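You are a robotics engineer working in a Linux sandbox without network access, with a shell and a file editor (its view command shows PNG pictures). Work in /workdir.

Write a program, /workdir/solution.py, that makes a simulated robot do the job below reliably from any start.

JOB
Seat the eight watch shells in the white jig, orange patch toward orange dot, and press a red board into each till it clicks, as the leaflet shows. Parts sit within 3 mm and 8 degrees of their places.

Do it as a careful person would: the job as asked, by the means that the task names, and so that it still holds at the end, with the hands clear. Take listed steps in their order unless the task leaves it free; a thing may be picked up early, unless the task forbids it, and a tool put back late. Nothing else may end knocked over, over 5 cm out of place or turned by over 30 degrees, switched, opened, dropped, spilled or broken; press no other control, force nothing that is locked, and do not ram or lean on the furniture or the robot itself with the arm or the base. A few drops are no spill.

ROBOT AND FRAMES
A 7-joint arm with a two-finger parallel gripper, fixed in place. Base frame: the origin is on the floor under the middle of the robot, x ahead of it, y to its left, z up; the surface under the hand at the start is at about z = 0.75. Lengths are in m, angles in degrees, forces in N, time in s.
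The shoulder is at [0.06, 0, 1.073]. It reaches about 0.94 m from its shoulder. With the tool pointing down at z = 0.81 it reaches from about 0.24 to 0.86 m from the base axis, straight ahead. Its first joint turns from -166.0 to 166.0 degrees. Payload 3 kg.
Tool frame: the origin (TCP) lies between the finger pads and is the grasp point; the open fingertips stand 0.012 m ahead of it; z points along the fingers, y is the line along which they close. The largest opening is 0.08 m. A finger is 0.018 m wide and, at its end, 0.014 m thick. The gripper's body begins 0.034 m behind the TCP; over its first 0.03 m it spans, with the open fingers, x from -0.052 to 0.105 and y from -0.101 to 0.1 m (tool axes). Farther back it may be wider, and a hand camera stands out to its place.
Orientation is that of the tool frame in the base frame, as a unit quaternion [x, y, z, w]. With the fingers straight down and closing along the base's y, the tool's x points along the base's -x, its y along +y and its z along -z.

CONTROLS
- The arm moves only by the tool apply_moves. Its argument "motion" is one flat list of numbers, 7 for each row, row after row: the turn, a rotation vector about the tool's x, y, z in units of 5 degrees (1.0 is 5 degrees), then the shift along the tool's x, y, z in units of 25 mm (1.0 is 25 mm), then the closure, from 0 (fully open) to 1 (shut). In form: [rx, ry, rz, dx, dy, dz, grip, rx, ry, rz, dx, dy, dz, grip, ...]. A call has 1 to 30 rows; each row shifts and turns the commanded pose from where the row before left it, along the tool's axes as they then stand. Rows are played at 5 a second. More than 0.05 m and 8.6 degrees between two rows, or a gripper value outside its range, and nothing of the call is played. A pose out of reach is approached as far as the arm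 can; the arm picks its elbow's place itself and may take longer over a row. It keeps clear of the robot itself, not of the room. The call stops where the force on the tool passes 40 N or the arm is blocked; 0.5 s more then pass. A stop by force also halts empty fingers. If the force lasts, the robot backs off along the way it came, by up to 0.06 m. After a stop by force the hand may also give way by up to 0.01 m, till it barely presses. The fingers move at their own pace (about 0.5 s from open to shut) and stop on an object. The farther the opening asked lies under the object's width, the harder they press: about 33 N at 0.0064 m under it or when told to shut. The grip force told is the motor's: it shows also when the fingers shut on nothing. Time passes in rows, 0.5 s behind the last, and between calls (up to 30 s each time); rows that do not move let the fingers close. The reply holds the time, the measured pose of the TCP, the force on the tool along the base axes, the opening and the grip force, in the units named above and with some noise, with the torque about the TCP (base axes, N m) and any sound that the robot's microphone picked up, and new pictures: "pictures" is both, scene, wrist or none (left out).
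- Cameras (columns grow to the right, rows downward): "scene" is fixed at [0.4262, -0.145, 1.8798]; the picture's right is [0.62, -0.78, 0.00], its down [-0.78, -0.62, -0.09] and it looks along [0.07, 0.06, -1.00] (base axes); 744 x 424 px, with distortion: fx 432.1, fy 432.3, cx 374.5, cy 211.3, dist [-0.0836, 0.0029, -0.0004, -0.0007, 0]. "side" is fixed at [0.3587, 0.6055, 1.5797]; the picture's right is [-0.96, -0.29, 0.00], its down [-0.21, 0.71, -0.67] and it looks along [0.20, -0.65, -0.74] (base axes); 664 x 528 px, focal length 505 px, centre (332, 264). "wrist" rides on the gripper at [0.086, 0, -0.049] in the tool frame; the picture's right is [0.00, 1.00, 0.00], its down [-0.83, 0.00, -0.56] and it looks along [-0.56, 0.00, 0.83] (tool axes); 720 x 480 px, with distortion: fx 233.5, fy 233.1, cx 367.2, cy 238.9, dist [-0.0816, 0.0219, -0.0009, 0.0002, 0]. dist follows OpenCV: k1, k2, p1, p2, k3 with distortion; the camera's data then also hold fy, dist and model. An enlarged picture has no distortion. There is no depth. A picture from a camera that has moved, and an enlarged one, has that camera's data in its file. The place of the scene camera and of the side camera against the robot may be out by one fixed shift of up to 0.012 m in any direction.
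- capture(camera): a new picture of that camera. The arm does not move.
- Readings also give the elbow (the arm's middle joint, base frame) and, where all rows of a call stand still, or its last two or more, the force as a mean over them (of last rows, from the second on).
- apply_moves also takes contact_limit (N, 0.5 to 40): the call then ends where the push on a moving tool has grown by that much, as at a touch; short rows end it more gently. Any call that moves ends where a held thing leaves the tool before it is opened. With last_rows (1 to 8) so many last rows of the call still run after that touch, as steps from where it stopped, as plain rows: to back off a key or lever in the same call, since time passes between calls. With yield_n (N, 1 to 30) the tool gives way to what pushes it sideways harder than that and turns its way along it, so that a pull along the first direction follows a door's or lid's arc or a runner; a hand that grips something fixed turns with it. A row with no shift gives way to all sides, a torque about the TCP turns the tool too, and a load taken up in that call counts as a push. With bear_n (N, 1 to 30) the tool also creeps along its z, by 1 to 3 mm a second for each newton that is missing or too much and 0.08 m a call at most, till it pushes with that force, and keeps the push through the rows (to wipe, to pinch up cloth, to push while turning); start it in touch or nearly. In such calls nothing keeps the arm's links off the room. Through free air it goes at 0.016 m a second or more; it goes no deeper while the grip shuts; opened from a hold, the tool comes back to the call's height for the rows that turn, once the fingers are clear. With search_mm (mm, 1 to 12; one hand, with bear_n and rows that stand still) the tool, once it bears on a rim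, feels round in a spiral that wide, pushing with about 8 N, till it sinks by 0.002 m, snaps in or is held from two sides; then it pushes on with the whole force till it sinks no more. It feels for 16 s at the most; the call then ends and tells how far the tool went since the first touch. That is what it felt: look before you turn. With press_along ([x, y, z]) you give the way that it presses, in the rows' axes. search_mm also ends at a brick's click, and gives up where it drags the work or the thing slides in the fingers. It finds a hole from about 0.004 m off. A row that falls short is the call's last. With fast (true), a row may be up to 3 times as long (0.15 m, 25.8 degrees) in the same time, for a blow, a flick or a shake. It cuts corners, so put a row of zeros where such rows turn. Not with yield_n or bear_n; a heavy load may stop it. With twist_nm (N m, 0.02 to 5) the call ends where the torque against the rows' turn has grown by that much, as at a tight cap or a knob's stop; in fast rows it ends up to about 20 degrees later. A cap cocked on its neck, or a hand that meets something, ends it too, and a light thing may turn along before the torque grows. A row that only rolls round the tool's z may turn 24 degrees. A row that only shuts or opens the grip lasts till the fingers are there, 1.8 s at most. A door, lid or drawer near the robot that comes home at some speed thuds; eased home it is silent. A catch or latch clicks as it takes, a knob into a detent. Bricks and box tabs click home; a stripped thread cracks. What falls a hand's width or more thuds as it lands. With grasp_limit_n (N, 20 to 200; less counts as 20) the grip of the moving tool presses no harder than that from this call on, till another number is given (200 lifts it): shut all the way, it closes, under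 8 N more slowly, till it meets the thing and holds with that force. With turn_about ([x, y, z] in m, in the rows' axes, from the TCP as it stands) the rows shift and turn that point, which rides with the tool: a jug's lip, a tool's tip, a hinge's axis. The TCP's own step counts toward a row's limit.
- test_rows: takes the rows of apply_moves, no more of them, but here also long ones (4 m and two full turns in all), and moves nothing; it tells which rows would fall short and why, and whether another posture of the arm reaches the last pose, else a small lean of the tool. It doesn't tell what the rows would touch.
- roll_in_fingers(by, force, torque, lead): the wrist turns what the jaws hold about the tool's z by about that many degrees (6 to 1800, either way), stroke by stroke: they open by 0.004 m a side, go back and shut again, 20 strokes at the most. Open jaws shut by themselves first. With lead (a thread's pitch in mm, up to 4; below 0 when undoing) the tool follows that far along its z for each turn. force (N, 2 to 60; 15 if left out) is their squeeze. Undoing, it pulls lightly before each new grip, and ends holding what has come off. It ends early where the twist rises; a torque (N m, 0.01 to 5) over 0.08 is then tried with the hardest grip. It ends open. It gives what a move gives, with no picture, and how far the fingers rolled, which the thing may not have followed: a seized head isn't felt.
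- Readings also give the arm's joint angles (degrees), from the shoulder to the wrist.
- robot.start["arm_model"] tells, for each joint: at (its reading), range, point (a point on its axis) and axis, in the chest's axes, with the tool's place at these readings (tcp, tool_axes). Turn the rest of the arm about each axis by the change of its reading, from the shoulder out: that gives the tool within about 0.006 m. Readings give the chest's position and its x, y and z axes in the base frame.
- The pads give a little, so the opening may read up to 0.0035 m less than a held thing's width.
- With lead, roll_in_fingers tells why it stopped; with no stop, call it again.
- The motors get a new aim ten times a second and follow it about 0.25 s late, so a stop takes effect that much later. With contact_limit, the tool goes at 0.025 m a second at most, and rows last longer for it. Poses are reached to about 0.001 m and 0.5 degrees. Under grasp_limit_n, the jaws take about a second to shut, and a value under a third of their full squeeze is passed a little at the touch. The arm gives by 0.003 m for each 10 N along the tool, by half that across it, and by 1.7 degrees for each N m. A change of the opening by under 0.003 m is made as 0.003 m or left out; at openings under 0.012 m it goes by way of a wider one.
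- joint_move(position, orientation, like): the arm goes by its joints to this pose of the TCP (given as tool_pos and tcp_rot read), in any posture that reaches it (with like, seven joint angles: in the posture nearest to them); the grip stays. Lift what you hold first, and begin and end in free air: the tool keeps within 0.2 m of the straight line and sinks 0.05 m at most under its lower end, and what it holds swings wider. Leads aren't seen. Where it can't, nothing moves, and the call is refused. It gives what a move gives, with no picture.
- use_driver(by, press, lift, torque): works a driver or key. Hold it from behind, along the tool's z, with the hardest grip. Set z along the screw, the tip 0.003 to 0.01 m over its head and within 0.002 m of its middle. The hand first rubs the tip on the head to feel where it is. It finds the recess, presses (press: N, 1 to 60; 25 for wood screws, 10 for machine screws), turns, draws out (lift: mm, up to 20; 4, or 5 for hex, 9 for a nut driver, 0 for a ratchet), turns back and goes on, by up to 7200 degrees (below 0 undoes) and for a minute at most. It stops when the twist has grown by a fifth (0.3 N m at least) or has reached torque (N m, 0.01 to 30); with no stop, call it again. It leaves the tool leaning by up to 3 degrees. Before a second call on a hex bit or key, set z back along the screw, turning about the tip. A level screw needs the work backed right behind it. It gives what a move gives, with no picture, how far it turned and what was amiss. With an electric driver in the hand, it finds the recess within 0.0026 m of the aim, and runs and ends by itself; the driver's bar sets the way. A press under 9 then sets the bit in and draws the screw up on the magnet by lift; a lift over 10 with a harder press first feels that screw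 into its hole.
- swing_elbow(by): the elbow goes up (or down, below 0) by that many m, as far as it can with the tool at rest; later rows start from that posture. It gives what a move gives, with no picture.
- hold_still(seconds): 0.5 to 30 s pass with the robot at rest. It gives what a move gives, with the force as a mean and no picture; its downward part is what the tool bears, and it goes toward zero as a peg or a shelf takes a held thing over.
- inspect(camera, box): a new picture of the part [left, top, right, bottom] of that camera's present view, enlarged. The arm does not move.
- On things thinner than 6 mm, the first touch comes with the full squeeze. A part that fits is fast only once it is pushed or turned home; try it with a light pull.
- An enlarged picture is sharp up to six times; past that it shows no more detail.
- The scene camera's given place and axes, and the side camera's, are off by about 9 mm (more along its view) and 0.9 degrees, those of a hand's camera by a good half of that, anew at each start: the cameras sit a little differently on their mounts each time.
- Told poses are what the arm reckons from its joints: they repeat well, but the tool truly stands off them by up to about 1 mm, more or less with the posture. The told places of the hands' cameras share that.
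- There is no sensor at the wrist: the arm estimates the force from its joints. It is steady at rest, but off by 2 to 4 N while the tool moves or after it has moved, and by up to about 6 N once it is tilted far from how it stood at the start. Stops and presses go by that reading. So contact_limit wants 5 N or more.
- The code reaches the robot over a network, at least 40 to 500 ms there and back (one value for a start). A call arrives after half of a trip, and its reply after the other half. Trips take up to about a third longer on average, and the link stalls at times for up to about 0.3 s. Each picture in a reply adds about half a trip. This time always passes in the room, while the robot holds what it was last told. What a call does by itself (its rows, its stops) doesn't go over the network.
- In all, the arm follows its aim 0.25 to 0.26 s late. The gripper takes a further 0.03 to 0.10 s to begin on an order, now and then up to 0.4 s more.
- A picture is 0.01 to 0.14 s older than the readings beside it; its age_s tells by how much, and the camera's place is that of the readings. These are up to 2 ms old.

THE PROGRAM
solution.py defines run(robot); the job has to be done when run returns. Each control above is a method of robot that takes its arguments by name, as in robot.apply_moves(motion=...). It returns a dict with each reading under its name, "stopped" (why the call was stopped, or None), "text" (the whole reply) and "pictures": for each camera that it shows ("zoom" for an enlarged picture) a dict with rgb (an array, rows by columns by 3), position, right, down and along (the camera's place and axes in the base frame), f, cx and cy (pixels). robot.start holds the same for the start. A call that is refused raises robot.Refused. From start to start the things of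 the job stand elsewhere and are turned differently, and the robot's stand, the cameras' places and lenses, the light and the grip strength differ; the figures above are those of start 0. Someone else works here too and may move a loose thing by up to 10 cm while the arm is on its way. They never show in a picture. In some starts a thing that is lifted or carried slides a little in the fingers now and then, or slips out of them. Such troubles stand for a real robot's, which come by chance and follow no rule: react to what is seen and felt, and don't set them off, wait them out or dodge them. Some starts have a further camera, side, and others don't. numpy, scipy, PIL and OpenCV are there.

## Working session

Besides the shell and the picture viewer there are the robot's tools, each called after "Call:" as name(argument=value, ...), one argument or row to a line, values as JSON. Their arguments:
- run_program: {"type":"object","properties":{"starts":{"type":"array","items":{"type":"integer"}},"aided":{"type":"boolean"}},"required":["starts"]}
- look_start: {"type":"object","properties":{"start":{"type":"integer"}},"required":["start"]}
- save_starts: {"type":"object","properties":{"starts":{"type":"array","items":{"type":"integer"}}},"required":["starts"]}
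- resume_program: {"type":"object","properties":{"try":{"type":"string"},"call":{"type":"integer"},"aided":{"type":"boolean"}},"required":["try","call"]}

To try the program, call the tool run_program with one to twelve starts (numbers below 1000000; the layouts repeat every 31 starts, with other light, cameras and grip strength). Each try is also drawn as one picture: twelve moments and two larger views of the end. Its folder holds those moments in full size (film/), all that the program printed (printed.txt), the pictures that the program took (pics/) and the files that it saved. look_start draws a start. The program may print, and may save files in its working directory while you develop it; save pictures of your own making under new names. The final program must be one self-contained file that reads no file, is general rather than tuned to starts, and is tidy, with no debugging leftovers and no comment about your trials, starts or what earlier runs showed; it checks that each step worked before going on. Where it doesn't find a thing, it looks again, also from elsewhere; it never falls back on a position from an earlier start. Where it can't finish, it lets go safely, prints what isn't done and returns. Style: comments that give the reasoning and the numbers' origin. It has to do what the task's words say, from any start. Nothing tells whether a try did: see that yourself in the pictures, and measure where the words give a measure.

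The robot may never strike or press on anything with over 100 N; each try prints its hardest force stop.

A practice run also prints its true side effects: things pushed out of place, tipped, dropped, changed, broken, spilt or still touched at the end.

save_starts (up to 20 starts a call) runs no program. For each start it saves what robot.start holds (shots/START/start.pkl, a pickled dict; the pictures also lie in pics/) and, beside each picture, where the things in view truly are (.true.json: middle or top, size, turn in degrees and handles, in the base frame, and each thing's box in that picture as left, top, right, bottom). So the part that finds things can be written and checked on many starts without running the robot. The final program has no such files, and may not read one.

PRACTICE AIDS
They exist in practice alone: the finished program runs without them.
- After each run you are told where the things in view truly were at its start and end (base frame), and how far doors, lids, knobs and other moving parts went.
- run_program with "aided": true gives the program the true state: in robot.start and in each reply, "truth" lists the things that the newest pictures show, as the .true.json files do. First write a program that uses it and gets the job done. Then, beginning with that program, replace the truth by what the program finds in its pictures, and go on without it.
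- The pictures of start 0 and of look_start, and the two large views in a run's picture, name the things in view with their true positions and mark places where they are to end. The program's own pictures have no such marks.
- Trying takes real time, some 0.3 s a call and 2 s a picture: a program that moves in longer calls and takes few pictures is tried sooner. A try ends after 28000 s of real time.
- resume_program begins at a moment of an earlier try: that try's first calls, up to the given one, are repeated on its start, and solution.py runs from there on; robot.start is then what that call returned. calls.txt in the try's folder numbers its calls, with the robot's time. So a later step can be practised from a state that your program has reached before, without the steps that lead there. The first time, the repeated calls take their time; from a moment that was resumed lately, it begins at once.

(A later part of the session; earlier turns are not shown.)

View /tmp/m.png

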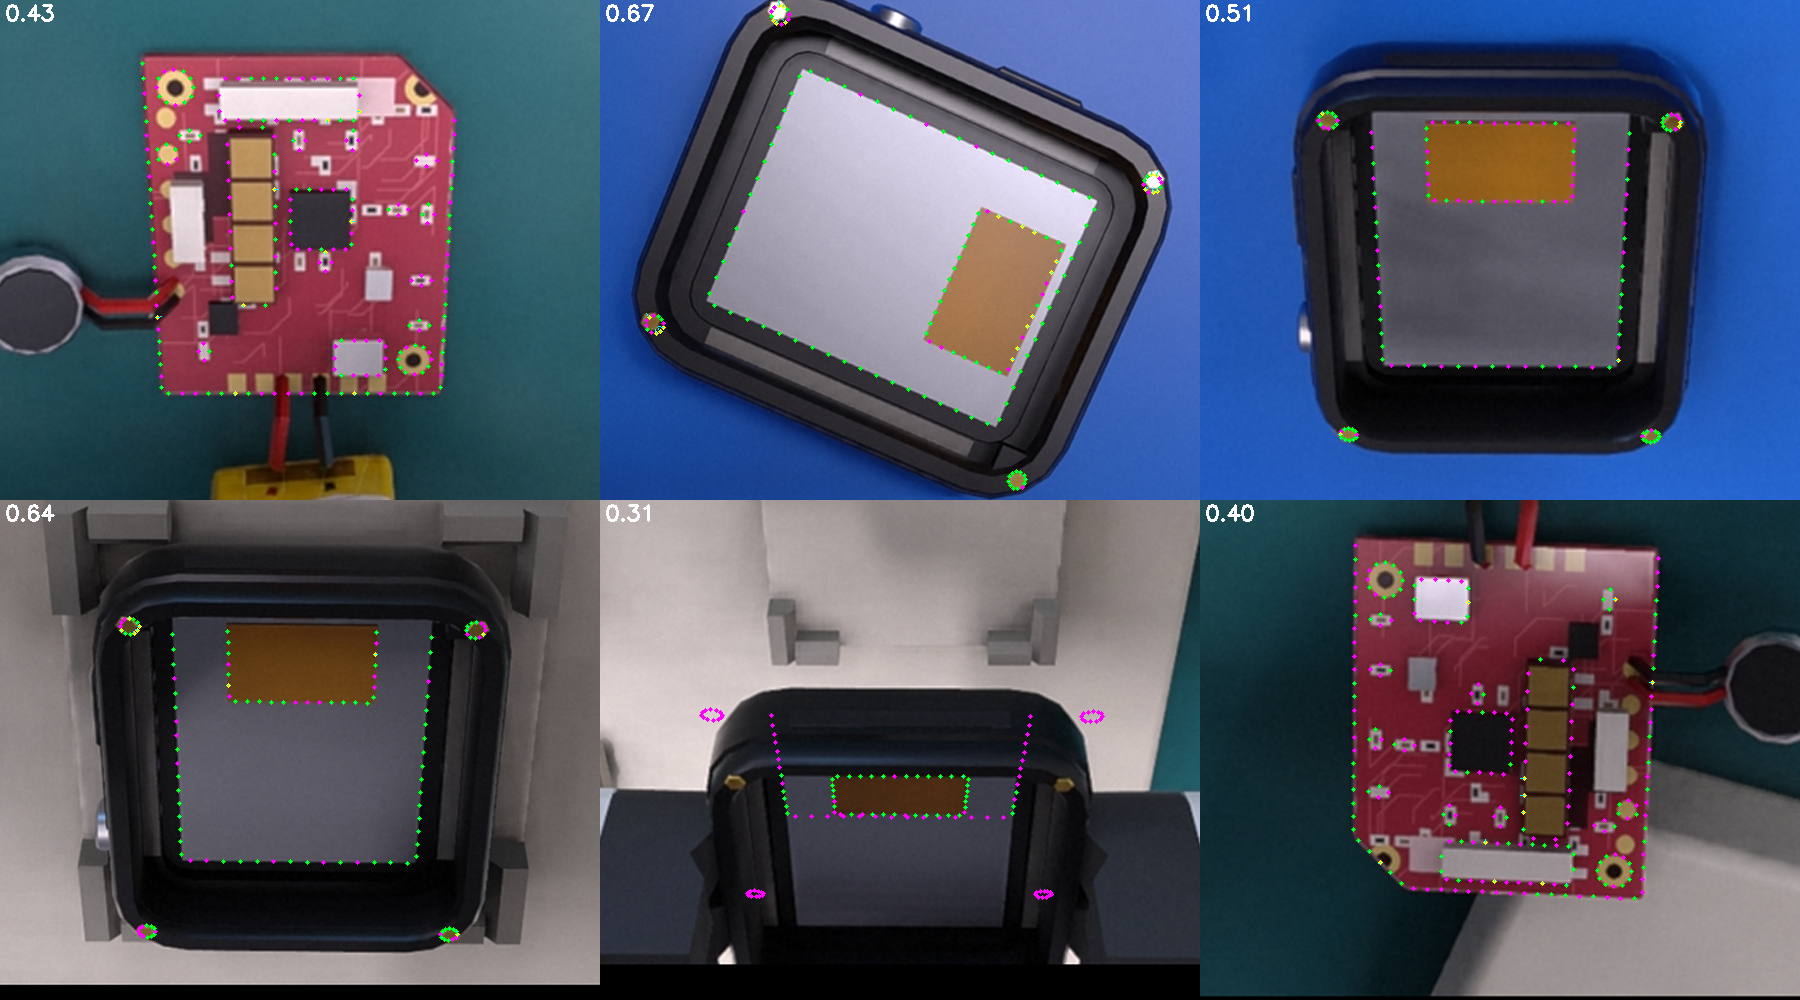

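```bash
cd /workdir && ls -la . dev src runs shots | head -100 && cat src/a_vision.py
```

```text
.:
total 40
drwxr-xr-x  8 agent agent 4096 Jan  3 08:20 .
drwxr-xr-x 22 root  root  4096 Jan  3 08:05 ..
drwxr-xr-x  2 agent agent 4096 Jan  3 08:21 dev
drwxr-xr-x  2 agent agent 4096 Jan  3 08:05 pics
drwxr-xr-x  7 agent agent 4096 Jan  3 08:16 runs
drwxr-xr-x 18 agent agent 4096 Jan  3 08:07 shots
-rw-r--r--  1 agent agent 5928 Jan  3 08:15 solution.py
drwxr-xr-x  2 agent agent 4096 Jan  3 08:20 src
drwxr-xr-x  3 agent agent 4096 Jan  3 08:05 start0

dev:
total 28
drwxr-xr-x 2 agent agent 4096 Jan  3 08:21 .
drwxr-xr-x 8 agent agent 4096 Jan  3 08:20 ..
-rw-r--r-- 1 agent agent 3432 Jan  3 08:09 base.py
-rw-r--r-- 1 agent agent 3962 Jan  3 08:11 cal.py
-rw-r--r-- 1 agent agent 1191 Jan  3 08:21 fitm.py
-rw-r--r-- 1 agent agent  696 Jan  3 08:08 mont.py
-rw-r--r-- 1 agent agent 1175 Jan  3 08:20 tv.py

runs:
total 28
drwxr-xr-x 7 agent agent 4096 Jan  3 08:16 .
drwxr-xr-x 8 agent agent 4096 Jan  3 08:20 ..
drwxr-xr-x 3 agent agent 4096 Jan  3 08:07 002_start1
drwxr-xr-x 4 agent agent 4096 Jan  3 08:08 003_start0
drwxr-xr-x 4 agent agent 4096 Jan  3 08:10 004_start1
drwxr-xr-x 4 agent agent 4096 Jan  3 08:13 005_start1
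drwxr-xr-x 4 agent agent 4096 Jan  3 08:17 006_start1

shots:
total 72
drwxr-xr-x 18 agent agent 4096 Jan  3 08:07 .
drwxr-xr-x  8 agent agent 4096 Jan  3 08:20 ..
drwxr-xr-x  3 agent agent 4096 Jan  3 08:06 0
drwxr-xr-x  3 agent agent 4096 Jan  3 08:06 1
drwxr-xr-x  3 agent agent 4096 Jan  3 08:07 10
drwxr-xr-x  3 agent agent 4096 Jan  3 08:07 11
drwxr-xr-x  3 agent agent 4096 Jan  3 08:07 12
drwxr-xr-x  3 agent agent 4096 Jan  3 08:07 13
drwxr-xr-x  3 agent agent 4096 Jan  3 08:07 14
drwxr-xr-x  3 agent agent 4096 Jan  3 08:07 15
drwxr-xr-x  3 agent agent 4096 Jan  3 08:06 2
drwxr-xr-x  3 agent agent 4096 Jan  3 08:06 3
drwxr-xr-x  3 agent agent 4096 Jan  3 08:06 4
drwxr-xr-x  3 agent agent 4096 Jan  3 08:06 5
drwxr-xr-x  3 agent agent 4096 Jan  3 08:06 6
drwxr-xr-x  3 agent agent 4096 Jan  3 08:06 7
drwxr-xr-x  3 agent agent 4096 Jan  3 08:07 8
drwxr-xr-x  3 agent agent 4096 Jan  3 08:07 9

src:
total 28
drwxr-xr-x 2 agent agent  4096 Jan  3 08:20 .
drwxr-xr-x 8 agent agent  4096 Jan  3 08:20 ..
-rw-r--r-- 1 agent agent 18893 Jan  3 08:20 a_vision.py
"""Seat eight watch shells in the jig and press a red board into each.

The order is the leaflet's: a shell into the far left nest, its board, seven
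more shells, seven more boards. A board's battery ends on the side away from
the orange dot.

The wrist camera is first calibrated on the jig's dots. Parts are then found by
fitting their edges in enlarged pictures, again before each grip, and once more
in the fingers, so that a moved or slid part costs no accuracy. A board is only
1 mm thick and can't be pinched off the table; it is taken, with the lightest
grip, by its battery, which stands up on stiff leads. A part that can't be taken
the way it has to go in (too far, tilted, hemmed in) is put on a free spot first.

Poses are 4 x 4 matrices, lengths in m and angles in degrees. The sizes of the
things were triangulated in calibrated close-ups.
"""
from collections import Counter
from dataclasses import dataclass
from itertools import permutations, product

import cv2
import numpy as np
from numpy.linalg import inv, norm
from scipy.optimize import least_squares
from scipy.spatial.transform import Rotation

MM = 0.001
UP = np.array([0.0, 0.0, 1.0])
TABLE_Z = 0.75  # As told; the calibration measures it.


class Trouble(Exception):
    """A step did not work; the job goes on from what is seen next."""


# ---------------------------------------------------------------- geometry

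def pose(rotation=np.eye(3), place=(0, 0, 0)):
    rotation, place = np.asarray(rotation, float), np.asarray(place, float)
    out = np.zeros(np.broadcast_shapes(rotation.shape[:-2], place.shape[:-1]) + (4, 4))
    out[..., :3, :3], out[..., :3, 3], out[..., 3, 3] = rotation, place, 1
    return out


def shift(x=0.0, y=0.0, z=0.0):
    return pose(place=(x, y, z))


def spin(axis, degrees):
    vector = np.multiply.outer(np.radians(degrees), np.eye(3)["xyz".index(axis)])
    return pose(Rotation.from_rotvec(vector).as_matrix())


def nudge(six):
    """The pose of a rotation vector (radians) and a shift."""
    return pose(Rotation.from_rotvec(six[:3]).as_matrix(), six[3:])


def carry(frames, points):
    """Points (n x 3) given in one or many frames, in the frames' parent."""
    return np.asarray(points) @ np.swapaxes(frames[..., :3, :3], -1, -2) + frames[..., None, :3, 3]


def unit(vectors):
    return vectors / np.maximum(norm(vectors, axis=-1, keepdims=True), 1e-12)


def dot(a, b):
    return np.sum(a * b, axis=-1)


def angle(a, b):
    return np.degrees(np.arccos(np.clip(dot(unit(a), unit(b)), -1, 1)))


def heading(vectors):
    return np.degrees(np.arctan2(vectors[..., 1], vectors[..., 0]))


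def tilt(frames):
    return angle(frames[..., :3, 2], UP)


def levelled(frame):
    return shift(*frame[:3, 3]) @ spin("z", heading(frame[:3, 0]))


def apart(a, b):
    """The distance and the angle between two poses."""
    turn = Rotation.from_matrix(a[:3, :3].T @ b[:3, :3])
    return norm(a[:3, 3] - b[:3, 3]), np.degrees(turn.magnitude())


def lattice(xs, ys, zs):
    """All points with these coordinates, which are in mm."""
    return np.array(list(product(xs, ys, zs)), float) * MM


# ---------------------------------------------------------------- pictures

class View:
    """A picture with its camera; `correction` leads from its told pose to its true one."""

    def __init__(self, picture, correction=np.eye(4)):
        self.rgb = np.asarray(picture["rgb"], np.float32)
        axes = np.column_stack([picture[key] for key in ("right", "down", "along")])
        self.told = pose(Rotation.from_matrix(axes).as_matrix(), picture["position"])
        self.pose = self.told @ correction
        self.focal = np.array([picture["f"], picture.get("fy", picture["f"])])
        self.centre = np.array([picture["cx"], picture["cy"]])
        self.dist = np.array(picture.get("dist", np.zeros(5)), float)
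        self.size = np.array(self.rgb.shape[1::-1])

    def project(self, points):
        local = (points - self.pose[:3, 3]) @ self.pose[:3, :3]
        # Clipping sends what is beside or behind the camera far out of the picture.
        x, y = (np.clip(local[..., i] / np.maximum(local[..., 2], 1e-6), -3, 3) for i in (0, 1))
        k1, k2, p1, p2, k3 = self.dist
        r2 = x * x + y * y
        gain = 1 + r2 * (k1 + r2 * (k2 + r2 * k3))
        bent = [x * gain + 2 * p1 * x * y + p2 * (r2 + 2 * x * x),
                y * gain + 2 * p2 * x * y + p1 * (r2 + 2 * y * y)]
        return np.stack(bent, -1) * self.focal + self.centre

    def on_plane(self, pixels, z):
        """Where the rays of these pixels meet the level plane at z."""
        bent = ((np.asarray(pixels, float) - self.centre) / self.focal).reshape(-1, 1, 2)
        flat = cv2.undistortPointsIter(bent, np.eye(3), self.dist, None, None,
                                       (cv2.TERM_CRITERIA_COUNT, 20, 0)).reshape(-1, 2)
        rays = np.column_stack([flat, np.ones(len(flat))]) @ self.pose[:3, :3].T
        return self.pose[:3, 3] + rays * (z - self.pose[2, 3]) / np.minimum(rays[:, 2:], -1e-3)

    def shows(self, points, border=2):
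        pixels = self.project(points)
        return np.all((pixels >= border) & (pixels < self.size - border), axis=-1)

    def scale(self, point):
        """Pixels for each metre at this point."""
        return self.focal[0] / max((point - self.pose[:3, 3]) @ self.pose[:3, 2], 0.03)


def sample(image, pixels):
    return cv2.remap(image, pixels.astype(np.float32), None, cv2.INTER_LINEAR,
                     borderMode=cv2.BORDER_REPLICATE)


def colours(rgb):
    """Masks of the colours at the work place, as ratios so that shade doesn't matter."""
    r, g, b = np.moveaxis(rgb + 4.0, -1, 0)
    pale = np.maximum(g, b) < 1.25 * r  # White under any cast; the table has 1.4 even in glare.
    blue = ~pale & (b > 1.45 * g)       # The table has about 1.1, tray and mat 1.7 or more.
    return {"pale": pale, "blue": blue, "table": ~pale & ~blue & (g > 1.25 * r),
            "red": (r > 1.35 * g) & (r > g + 14) & (b > 0.85 * g),
            "orange": (r > 1.6 * b) & (r > 1.2 * g) & (g > 1.05 * b) & (r > 50)}


def blobs(mask, least):
    """The pixels (column, row) of each patch of at least so many, the largest first."""
    _, labels, stats, _ = cv2.connectedComponentsWithStats(mask.astype(np.uint8))
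    order = 1 + np.argsort(-stats[1:, cv2.CC_STAT_AREA])
    return [np.argwhere(labels == i)[:, ::-1] for i in order if stats[i, cv2.CC_STAT_AREA] >= least]


def peaks(score, spacing, least, most):
    """The highest points (column, row) of an image, at least `spacing` pixels apart."""
    score, found = score.astype(np.float32), []
    while len(found) < most:
        _, value, _, where = cv2.minMaxLoc(score)
        if value <= least:
            break
        found.append(np.array(where))
        cv2.circle(score, where, int(spacing), float(least) - 1, -1)
    return found


# ---------------------------------------------------------------- the parts

# Weights on red, green and blue that are higher inside an edge than outside it.
RED, NOT_RED, ORANGE, BRIGHT = (1, -1, 0), (-1, 1, 0), (1, 0, -1), (0.6, 0.4, 0)
OUTLINE, BOLD, FINE = range(3)


def polygon_edges(corners, top, foot, tint, role, spacing=1.0):
    """Samples along an anticlockwise polygon (mm): x, y, top, foot, normal, tint, role."""
    corners, rows = np.array(corners, float), []
    for a, b in zip(corners, np.roll(corners, -1, axis=0)):
        count = max(1, int(norm(b - a) / spacing))
        along = unit(b - a)
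        rows += [[*(a + (b - a) * (i + 0.5) / count), top, foot, along[1], -along[0], *tint, role]
                 for i in range(count)]
    return rows


def box_edges(x, y, length, width, *rest):
    corners = np.array([(-1, -1), (1, -1), (1, 1), (-1, 1)]) * (length / 2, width / 2)
    return polygon_edges(corners + (x, y), *rest)


def disc_edges(x, y, radius, z, tint, count):
    turns = np.arange(count) * 2 * np.pi / count
    return [[x + radius * c, y + radius * s, z, z, c, s, *tint, FINE]
            for c, s in zip(np.cos(turns), np.sin(turns))]


class Kind:
    """A sort of part. Its frame lies in the middle of its underside, with the jig's axes
    when it is seated.

    edges: what is fitted in pictures. mark: a patch of colour (place, tint, radius) that
    leads the search. handle: points of what the pads take; grip_at: its middle, which is to
    lie grip_depth ahead of the TCP. grips: closing axis, width and cost, the one that it is
    put in with first. body: points on its hull. seat_z: its height over the nest's floor.
    """

    def seen_edges(self, eye, rough):
        """Points, normals and tints of the edges to fit from `eye` (in the part's frame)."""
        points, role = self.edges[:, :3] * MM, self.edges[:, 9]
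        normals = np.column_stack([self.edges[:, 4:6], np.zeros(len(points))])
        facing = dot(eye - points, normals) > 0
        # A raised block meets its ground at its foot on the near side, at its top on the far one.
        points[facing, 2] = self.edges[facing, 3] * MM
        # Fine marks would be mixed up from afar; the near outline is blurred by the side face.
        use = role != FINE if rough else ~(facing & (role == OUTLINE))
        use &= ~self.hidden(points, eye)
        return points[use], normals[use], self.edges[use, 6:9]


class Shell(Kind):
    """38 x 32 x 9.2 mm with an opening of 33.6 x 27.6; the patch lies toward -x."""
    name = "shell"
    edges = np.array(
        box_edges(0, 0, 27.0, 21.0, 3.2, 3.2, BRIGHT, BOLD, 1.5)        # Grey floor.
        + box_edges(-8.55, 0, 7.7, 12.0, 3.5, 3.5, ORANGE, BOLD)        # Patch.
        + [row for x, y in product((-16.2, 16.2), (-13.2, 13.2))        # Brass screws.
           for row in disc_edges(x, y, 0.72, 9.3, BRIGHT, 12)])
    mark = np.array([-8.0, 0, 3.5]) * MM, ORANGE, 3 * MM
    handle = np.vstack([lattice(range(-15, 16, 2), (-16, 16), range(2, 10)),
                        lattice((-19, 19), range(-11, 12, 2), range(2, 10))])
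    grip_at, grip_depth = np.array([0, 0, 6.3]) * MM, 7 * MM  # The tips stay 1.3 mm up.
    grips = ((0, 1, 0), 32 * MM, 0), ((1, 0, 0), 38 * MM, 30)
    body = lattice(np.linspace(-18, 18, 13), np.linspace(-15, 15, 11), (0, 9.3))
    seat_z = 0.0

    def hidden(self, points, eye):
        """What lies behind the near wall."""
        at_rim = points + (eye - points) * (9.2 * MM - points[:, 2:]) / (eye[2] - points[:, 2:])
        return (points[:, 2] < 9 * MM) & np.any(abs(at_rim[:, :2]) > (16.2 * MM, 13.2 * MM), axis=1)


class Board(Kind):
    """31.5 x 25.5 x 1 mm; the battery stands beyond +x and leans out, the motor lies beyond -y."""
    name = "board"
    edges = np.array(
        polygon_edges([(-15.75, -12.75), (15.75, -12.75), (15.75, 12.75), (-11.0, 12.75),
                       (-15.75, 8.0)], 1, 0.5, RED, OUTLINE, 1.2)
        + box_edges(-1.7, 1.75, 5.2, 5.2, 1.9, 1, NOT_RED, BOLD)        # Black chip.
        + box_edges(-12.5, -0.9, 2.8, 11.4, 2.8, 1, NOT_RED, BOLD)      # White socket.
        + box_edges(-1.95, -4.1, 15.6, 3.8, 2.7, 1, NOT_RED, BOLD, 1.5)  # Gold row.
        + box_edges(11.1, 5.25, 3.6, 4.5, 2.7, 2.7, NOT_RED, FINE)      # Silver can.
        + disc_edges(-13.2, -10.25, 1.5, 1, NOT_RED, 12)                # Gold rings and a pad.
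        + disc_edges(12.25, 10.25, 1.5, 1, NOT_RED, 12)
        + disc_edges(-7.4, -11.15, 0.87, 1, NOT_RED, 6)
        + [row for x, y in ((-6.85, 10.55), (4.3, 10.55), (8.75, 10.55), (-2.4, 8.35), (-9.05, -9.2))
           for row in box_edges(x, y, 1.0, 1.75, 1, 1, NOT_RED, FINE)]  # Small white marks.
        + [row for x, y in ((-2.0, 10.9), (-8.65, 4.35), (-8.65, -0.1), (2.5, 2.15), (11.4, -8.8))
           for row in box_edges(x, y, 1.75, 1.0, 1, 1, NOT_RED, FINE)])
    mark = np.array([1.0, 1.5, 1.0]) * MM, RED, 9 * MM
    battery = shift(26.0 * MM, 0, 11.5 * MM) @ spin("y", 12)  # 3.6 x 16 x 19 mm.
    handle = carry(battery, lattice((-1.8, 1.8), range(-8, 9, 2), np.arange(-9, 9.5, 1.0)))
    grip_at, grip_depth = np.array([27.2, 0, 17.0]) * MM, 3 * MM  # The tips clear a shell's rim.
    grips = ((0, 1, 0), 16 * MM, 0), (battery[:3, 0], 3.6 * MM, 40)
    body = np.vstack([lattice(np.linspace(-15, 15, 11), np.linspace(-12, 12, 9), (0, 2.8)),
                      lattice((2, 5, 8), range(-27, -11, 3), (5.5,)),   # Motor and its leads.
                      lattice((15, 18, 21), (-2, 2), (7,)),             # Battery leads.
                      carry(battery, lattice((-1.8, 1.8), np.linspace(-8, 8, 6), (-9, -3, 3, 9.5)))])
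    seat_z = 4.3 * MM

    def hidden(self, points, eye):
        """What lies behind the battery."""
        points, eye = carry(inv(self.battery), points), carry(inv(self.battery), [eye])[0]
        crossing = points + (eye - points) * points[:, :1] / (points[:, :1] - max(eye[0], 1e-6))
        return (eye[0] > 0) & (abs(crossing[:, 1]) < 9.5 * MM) & (crossing[:, 2] < 13 * MM)


SHELL, BOARD = Shell(), Board()
GOOD_FIT = 0.55  # Share of edges met: a right pose has about 0.8, a wrong one under 0.4.


def refine(view, kind, frame, reaches=(2.5, 1.5, 1.1, 0.6, 0.45, 0.45)):
    """Draw a pose onto the edges in an enlarged picture, seeking them within ever smaller
    reaches (mm). Gives the share of edges that were met, and the pose."""
    share = 0.0
    for reach in reaches:
        eye = (inv(frame) @ view.pose)[:3, 3]
        points, normals, tints = kind.seen_edges(eye, rough=reach > 1)
        inside = view.shows(carry(frame, points))
        if eye[2] < 0.2 * norm(eye) or inside.sum() < 30:
            return 0.0, frame
        pixels = view.project(carry(frame, points))
        along = unit(view.project(carry(frame, points + 1e-4 * np.cross(UP, normals))) - pixels)
        across = np.column_stack([-along[:, 1], along[:, 0]])
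        per_mm = view.scale(frame[:3, 3]) * MM
        step = max(reach * per_mm, 3.0) / 12
        soft = cv2.GaussianBlur(view.rgb, (0, 0), max(0.8, step))
        lines = pixels[:, None] + across[:, None] * step * np.arange(-14, 15)[:, None]
        profile = dot(sample(soft, lines), tints[:, None])
        fall = profile[:, :-2] - profile[:, 2:]
        best = 1 + np.argmax(fall[:, 1:-1] * np.exp(-(np.arange(-12, 13) / 16) ** 2), axis=1)
        before, top, after = (fall[np.arange(len(best)), best + i] for i in (-1, 0, 1))
        vertex = np.clip((after - before) / np.maximum(2 * (2 * top - before - after), 1e-6), -1, 1)
        found = pixels + across * ((best - 13 + vertex) * step)[:, None]
        clear = inside & (top >= np.maximum(before, after))
        clear &= top > max(0.2 * np.percentile(top, 75), 0.8)
        # Gauss-Newton with Cauchy weights; the damping (mm, and 20 mm for a radian) holds
        # what a picture barely tells.
        for _ in range(4):
            to_camera = inv(view.pose) @ frame
            local = carry(to_camera, points)
            flat = local[:, :2] / local[:, 2:]
            miss = dot(found - flat * view.focal - view.centre, across)
            slope = np.column_stack([across, -dot(across, flat)]) * view.focal[0] / local[:, 2:]
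            slope = slope @ to_camera[:3, :3]
            jacobian = np.hstack([np.cross(points, slope), slope])
            weighted = jacobian.T * clear / (1 + (miss / (2.5 * step)) ** 2) ** 2
            damping = np.diag(np.repeat([20.0, 1 / MM], 3) * per_mm) ** 2 * 0.02 * reach ** 2
            frame = frame @ nudge(np.linalg.solve(weighted @ jacobian + damping, weighted @ miss))
        share = np.mean(clear & (abs(miss) < max(0.12 * per_mm, 0.8)))
    return share, frame


# Turns to try in a search: every 12 degrees about the vertical, level and tilted all round.
SEARCH_TURNS = np.concatenate(
    [spin("z", way) @ spin("y", lean) @ spin("z", np.arange(0, 360, 12) - way)
     for lean, ways in ((0, 1), (16, 6), (32, 10)) for way in np.arange(ways) * 360 / ways])


def search(view, kind, near, within):
    """The best fit (share, pose) of a part in any turn, up to `within` from a point."""
    place, tint, radius = kind.mark
    shrink = min(1.0, 1 / (view.scale(near) * 0.6 * MM))  # Down to 0.6 mm a pixel.
    per_metre = view.scale(near) * shrink
    small = cv2.resize(view.rgb, None, fx=shrink, fy=shrink, interpolation=cv2.INTER_AREA)
    glow = np.clip(small @ np.float32(tint) / (small.mean(axis=2) + 20) - 0.12, 0, 0.25)
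    glow = cv2.GaussianBlur(glow, (0, 0), radius * per_metre, borderType=cv2.BORDER_CONSTANT)
    rows, columns = np.indices(glow.shape)
    middle = view.project(near) * shrink
    glow[np.hypot(columns - middle[0], rows - middle[1]) > (within + 0.01) * per_metre] = 0
    small = cv2.GaussianBlur(small, (0, 0), 0.7 * MM * per_metre)
    points, normals, tints = (a[::2] for a in kind.seen_edges(UP, rough=True))
    offsets = lattice(np.arange(-6, 6.1, 1.5), np.arange(-6, 6.1, 1.5), [0])[:, :2] * per_metre
    fits = [(0.0, None)]
    for peak in peaks(glow, 0.025 * per_metre, max(0.01, 0.4 * glow.max()), 3):
        anchor = view.on_plane([(peak + 0.5) / shrink], near[2] + place[2])[0]
        frames = shift(*anchor) @ SEARCH_TURNS @ shift(*-place)
        inner, outer = (view.project(carry(frames, points + side * MM * normals)) * shrink - 0.5
                        for side in (-1, 1))
        scores = np.array([
            np.tanh(np.einsum("fpc,pc->fp", sample(small, inner + offset)
                              - sample(small, outer + offset), tints) / 30).mean(axis=1)
            for offset in offsets])
        tried = []
        for index in np.argsort(-scores.max(axis=0)):
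            if any(apart(frames[index], other)[1] < 25 for other in tried):
                continue
            tried.append(frames[index])
            move = view.pose[:3, :2] @ offsets[np.argmax(scores[:, index])] / per_metre
            fits.append(refine(view, kind, shift(*move) @ frames[index]))
            if len(tried) == 10 or fits[-1][0] > 0.75:
                break
        if max(share for share, _ in fits) > GOOD_FIT:
            break
    share, frame = max(fits, key=lambda fit: fit[0])
    if frame is not None:
        # A flat thing looks nearly the same with its normal mirrored in the line of sight.
        sight = unit(view.pose[:3, 3] - frame[:3, 3]) @ frame[:3, :3]
        mirror = unit(np.cross(UP, sight)) * 2 * np.radians(angle(UP, sight))
        fits += [refine(view, kind, frame @ nudge([*turn, 0, 0, 0])) for turn in (0 * UP, mirror)]
    return max(fits, key=lambda fit: fit[0])


def locate(view, kind, guess, within):
    """The pose of a part that should be about at `guess`, or None."""
    fits = [refine(view, kind, guess), refine(view, kind, guess, (0.9, 0.7, 0.6, 0.45, 0.45))]
    if max(share for share, _ in fits) < 0.7:
        fits.append(search(view, kind, guess[:3, 3], within))
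    share, frame = max(fits, key=lambda fit: fit[0])
    return frame if share > GOOD_FIT and apart(frame, guess)[0] < within else None
```

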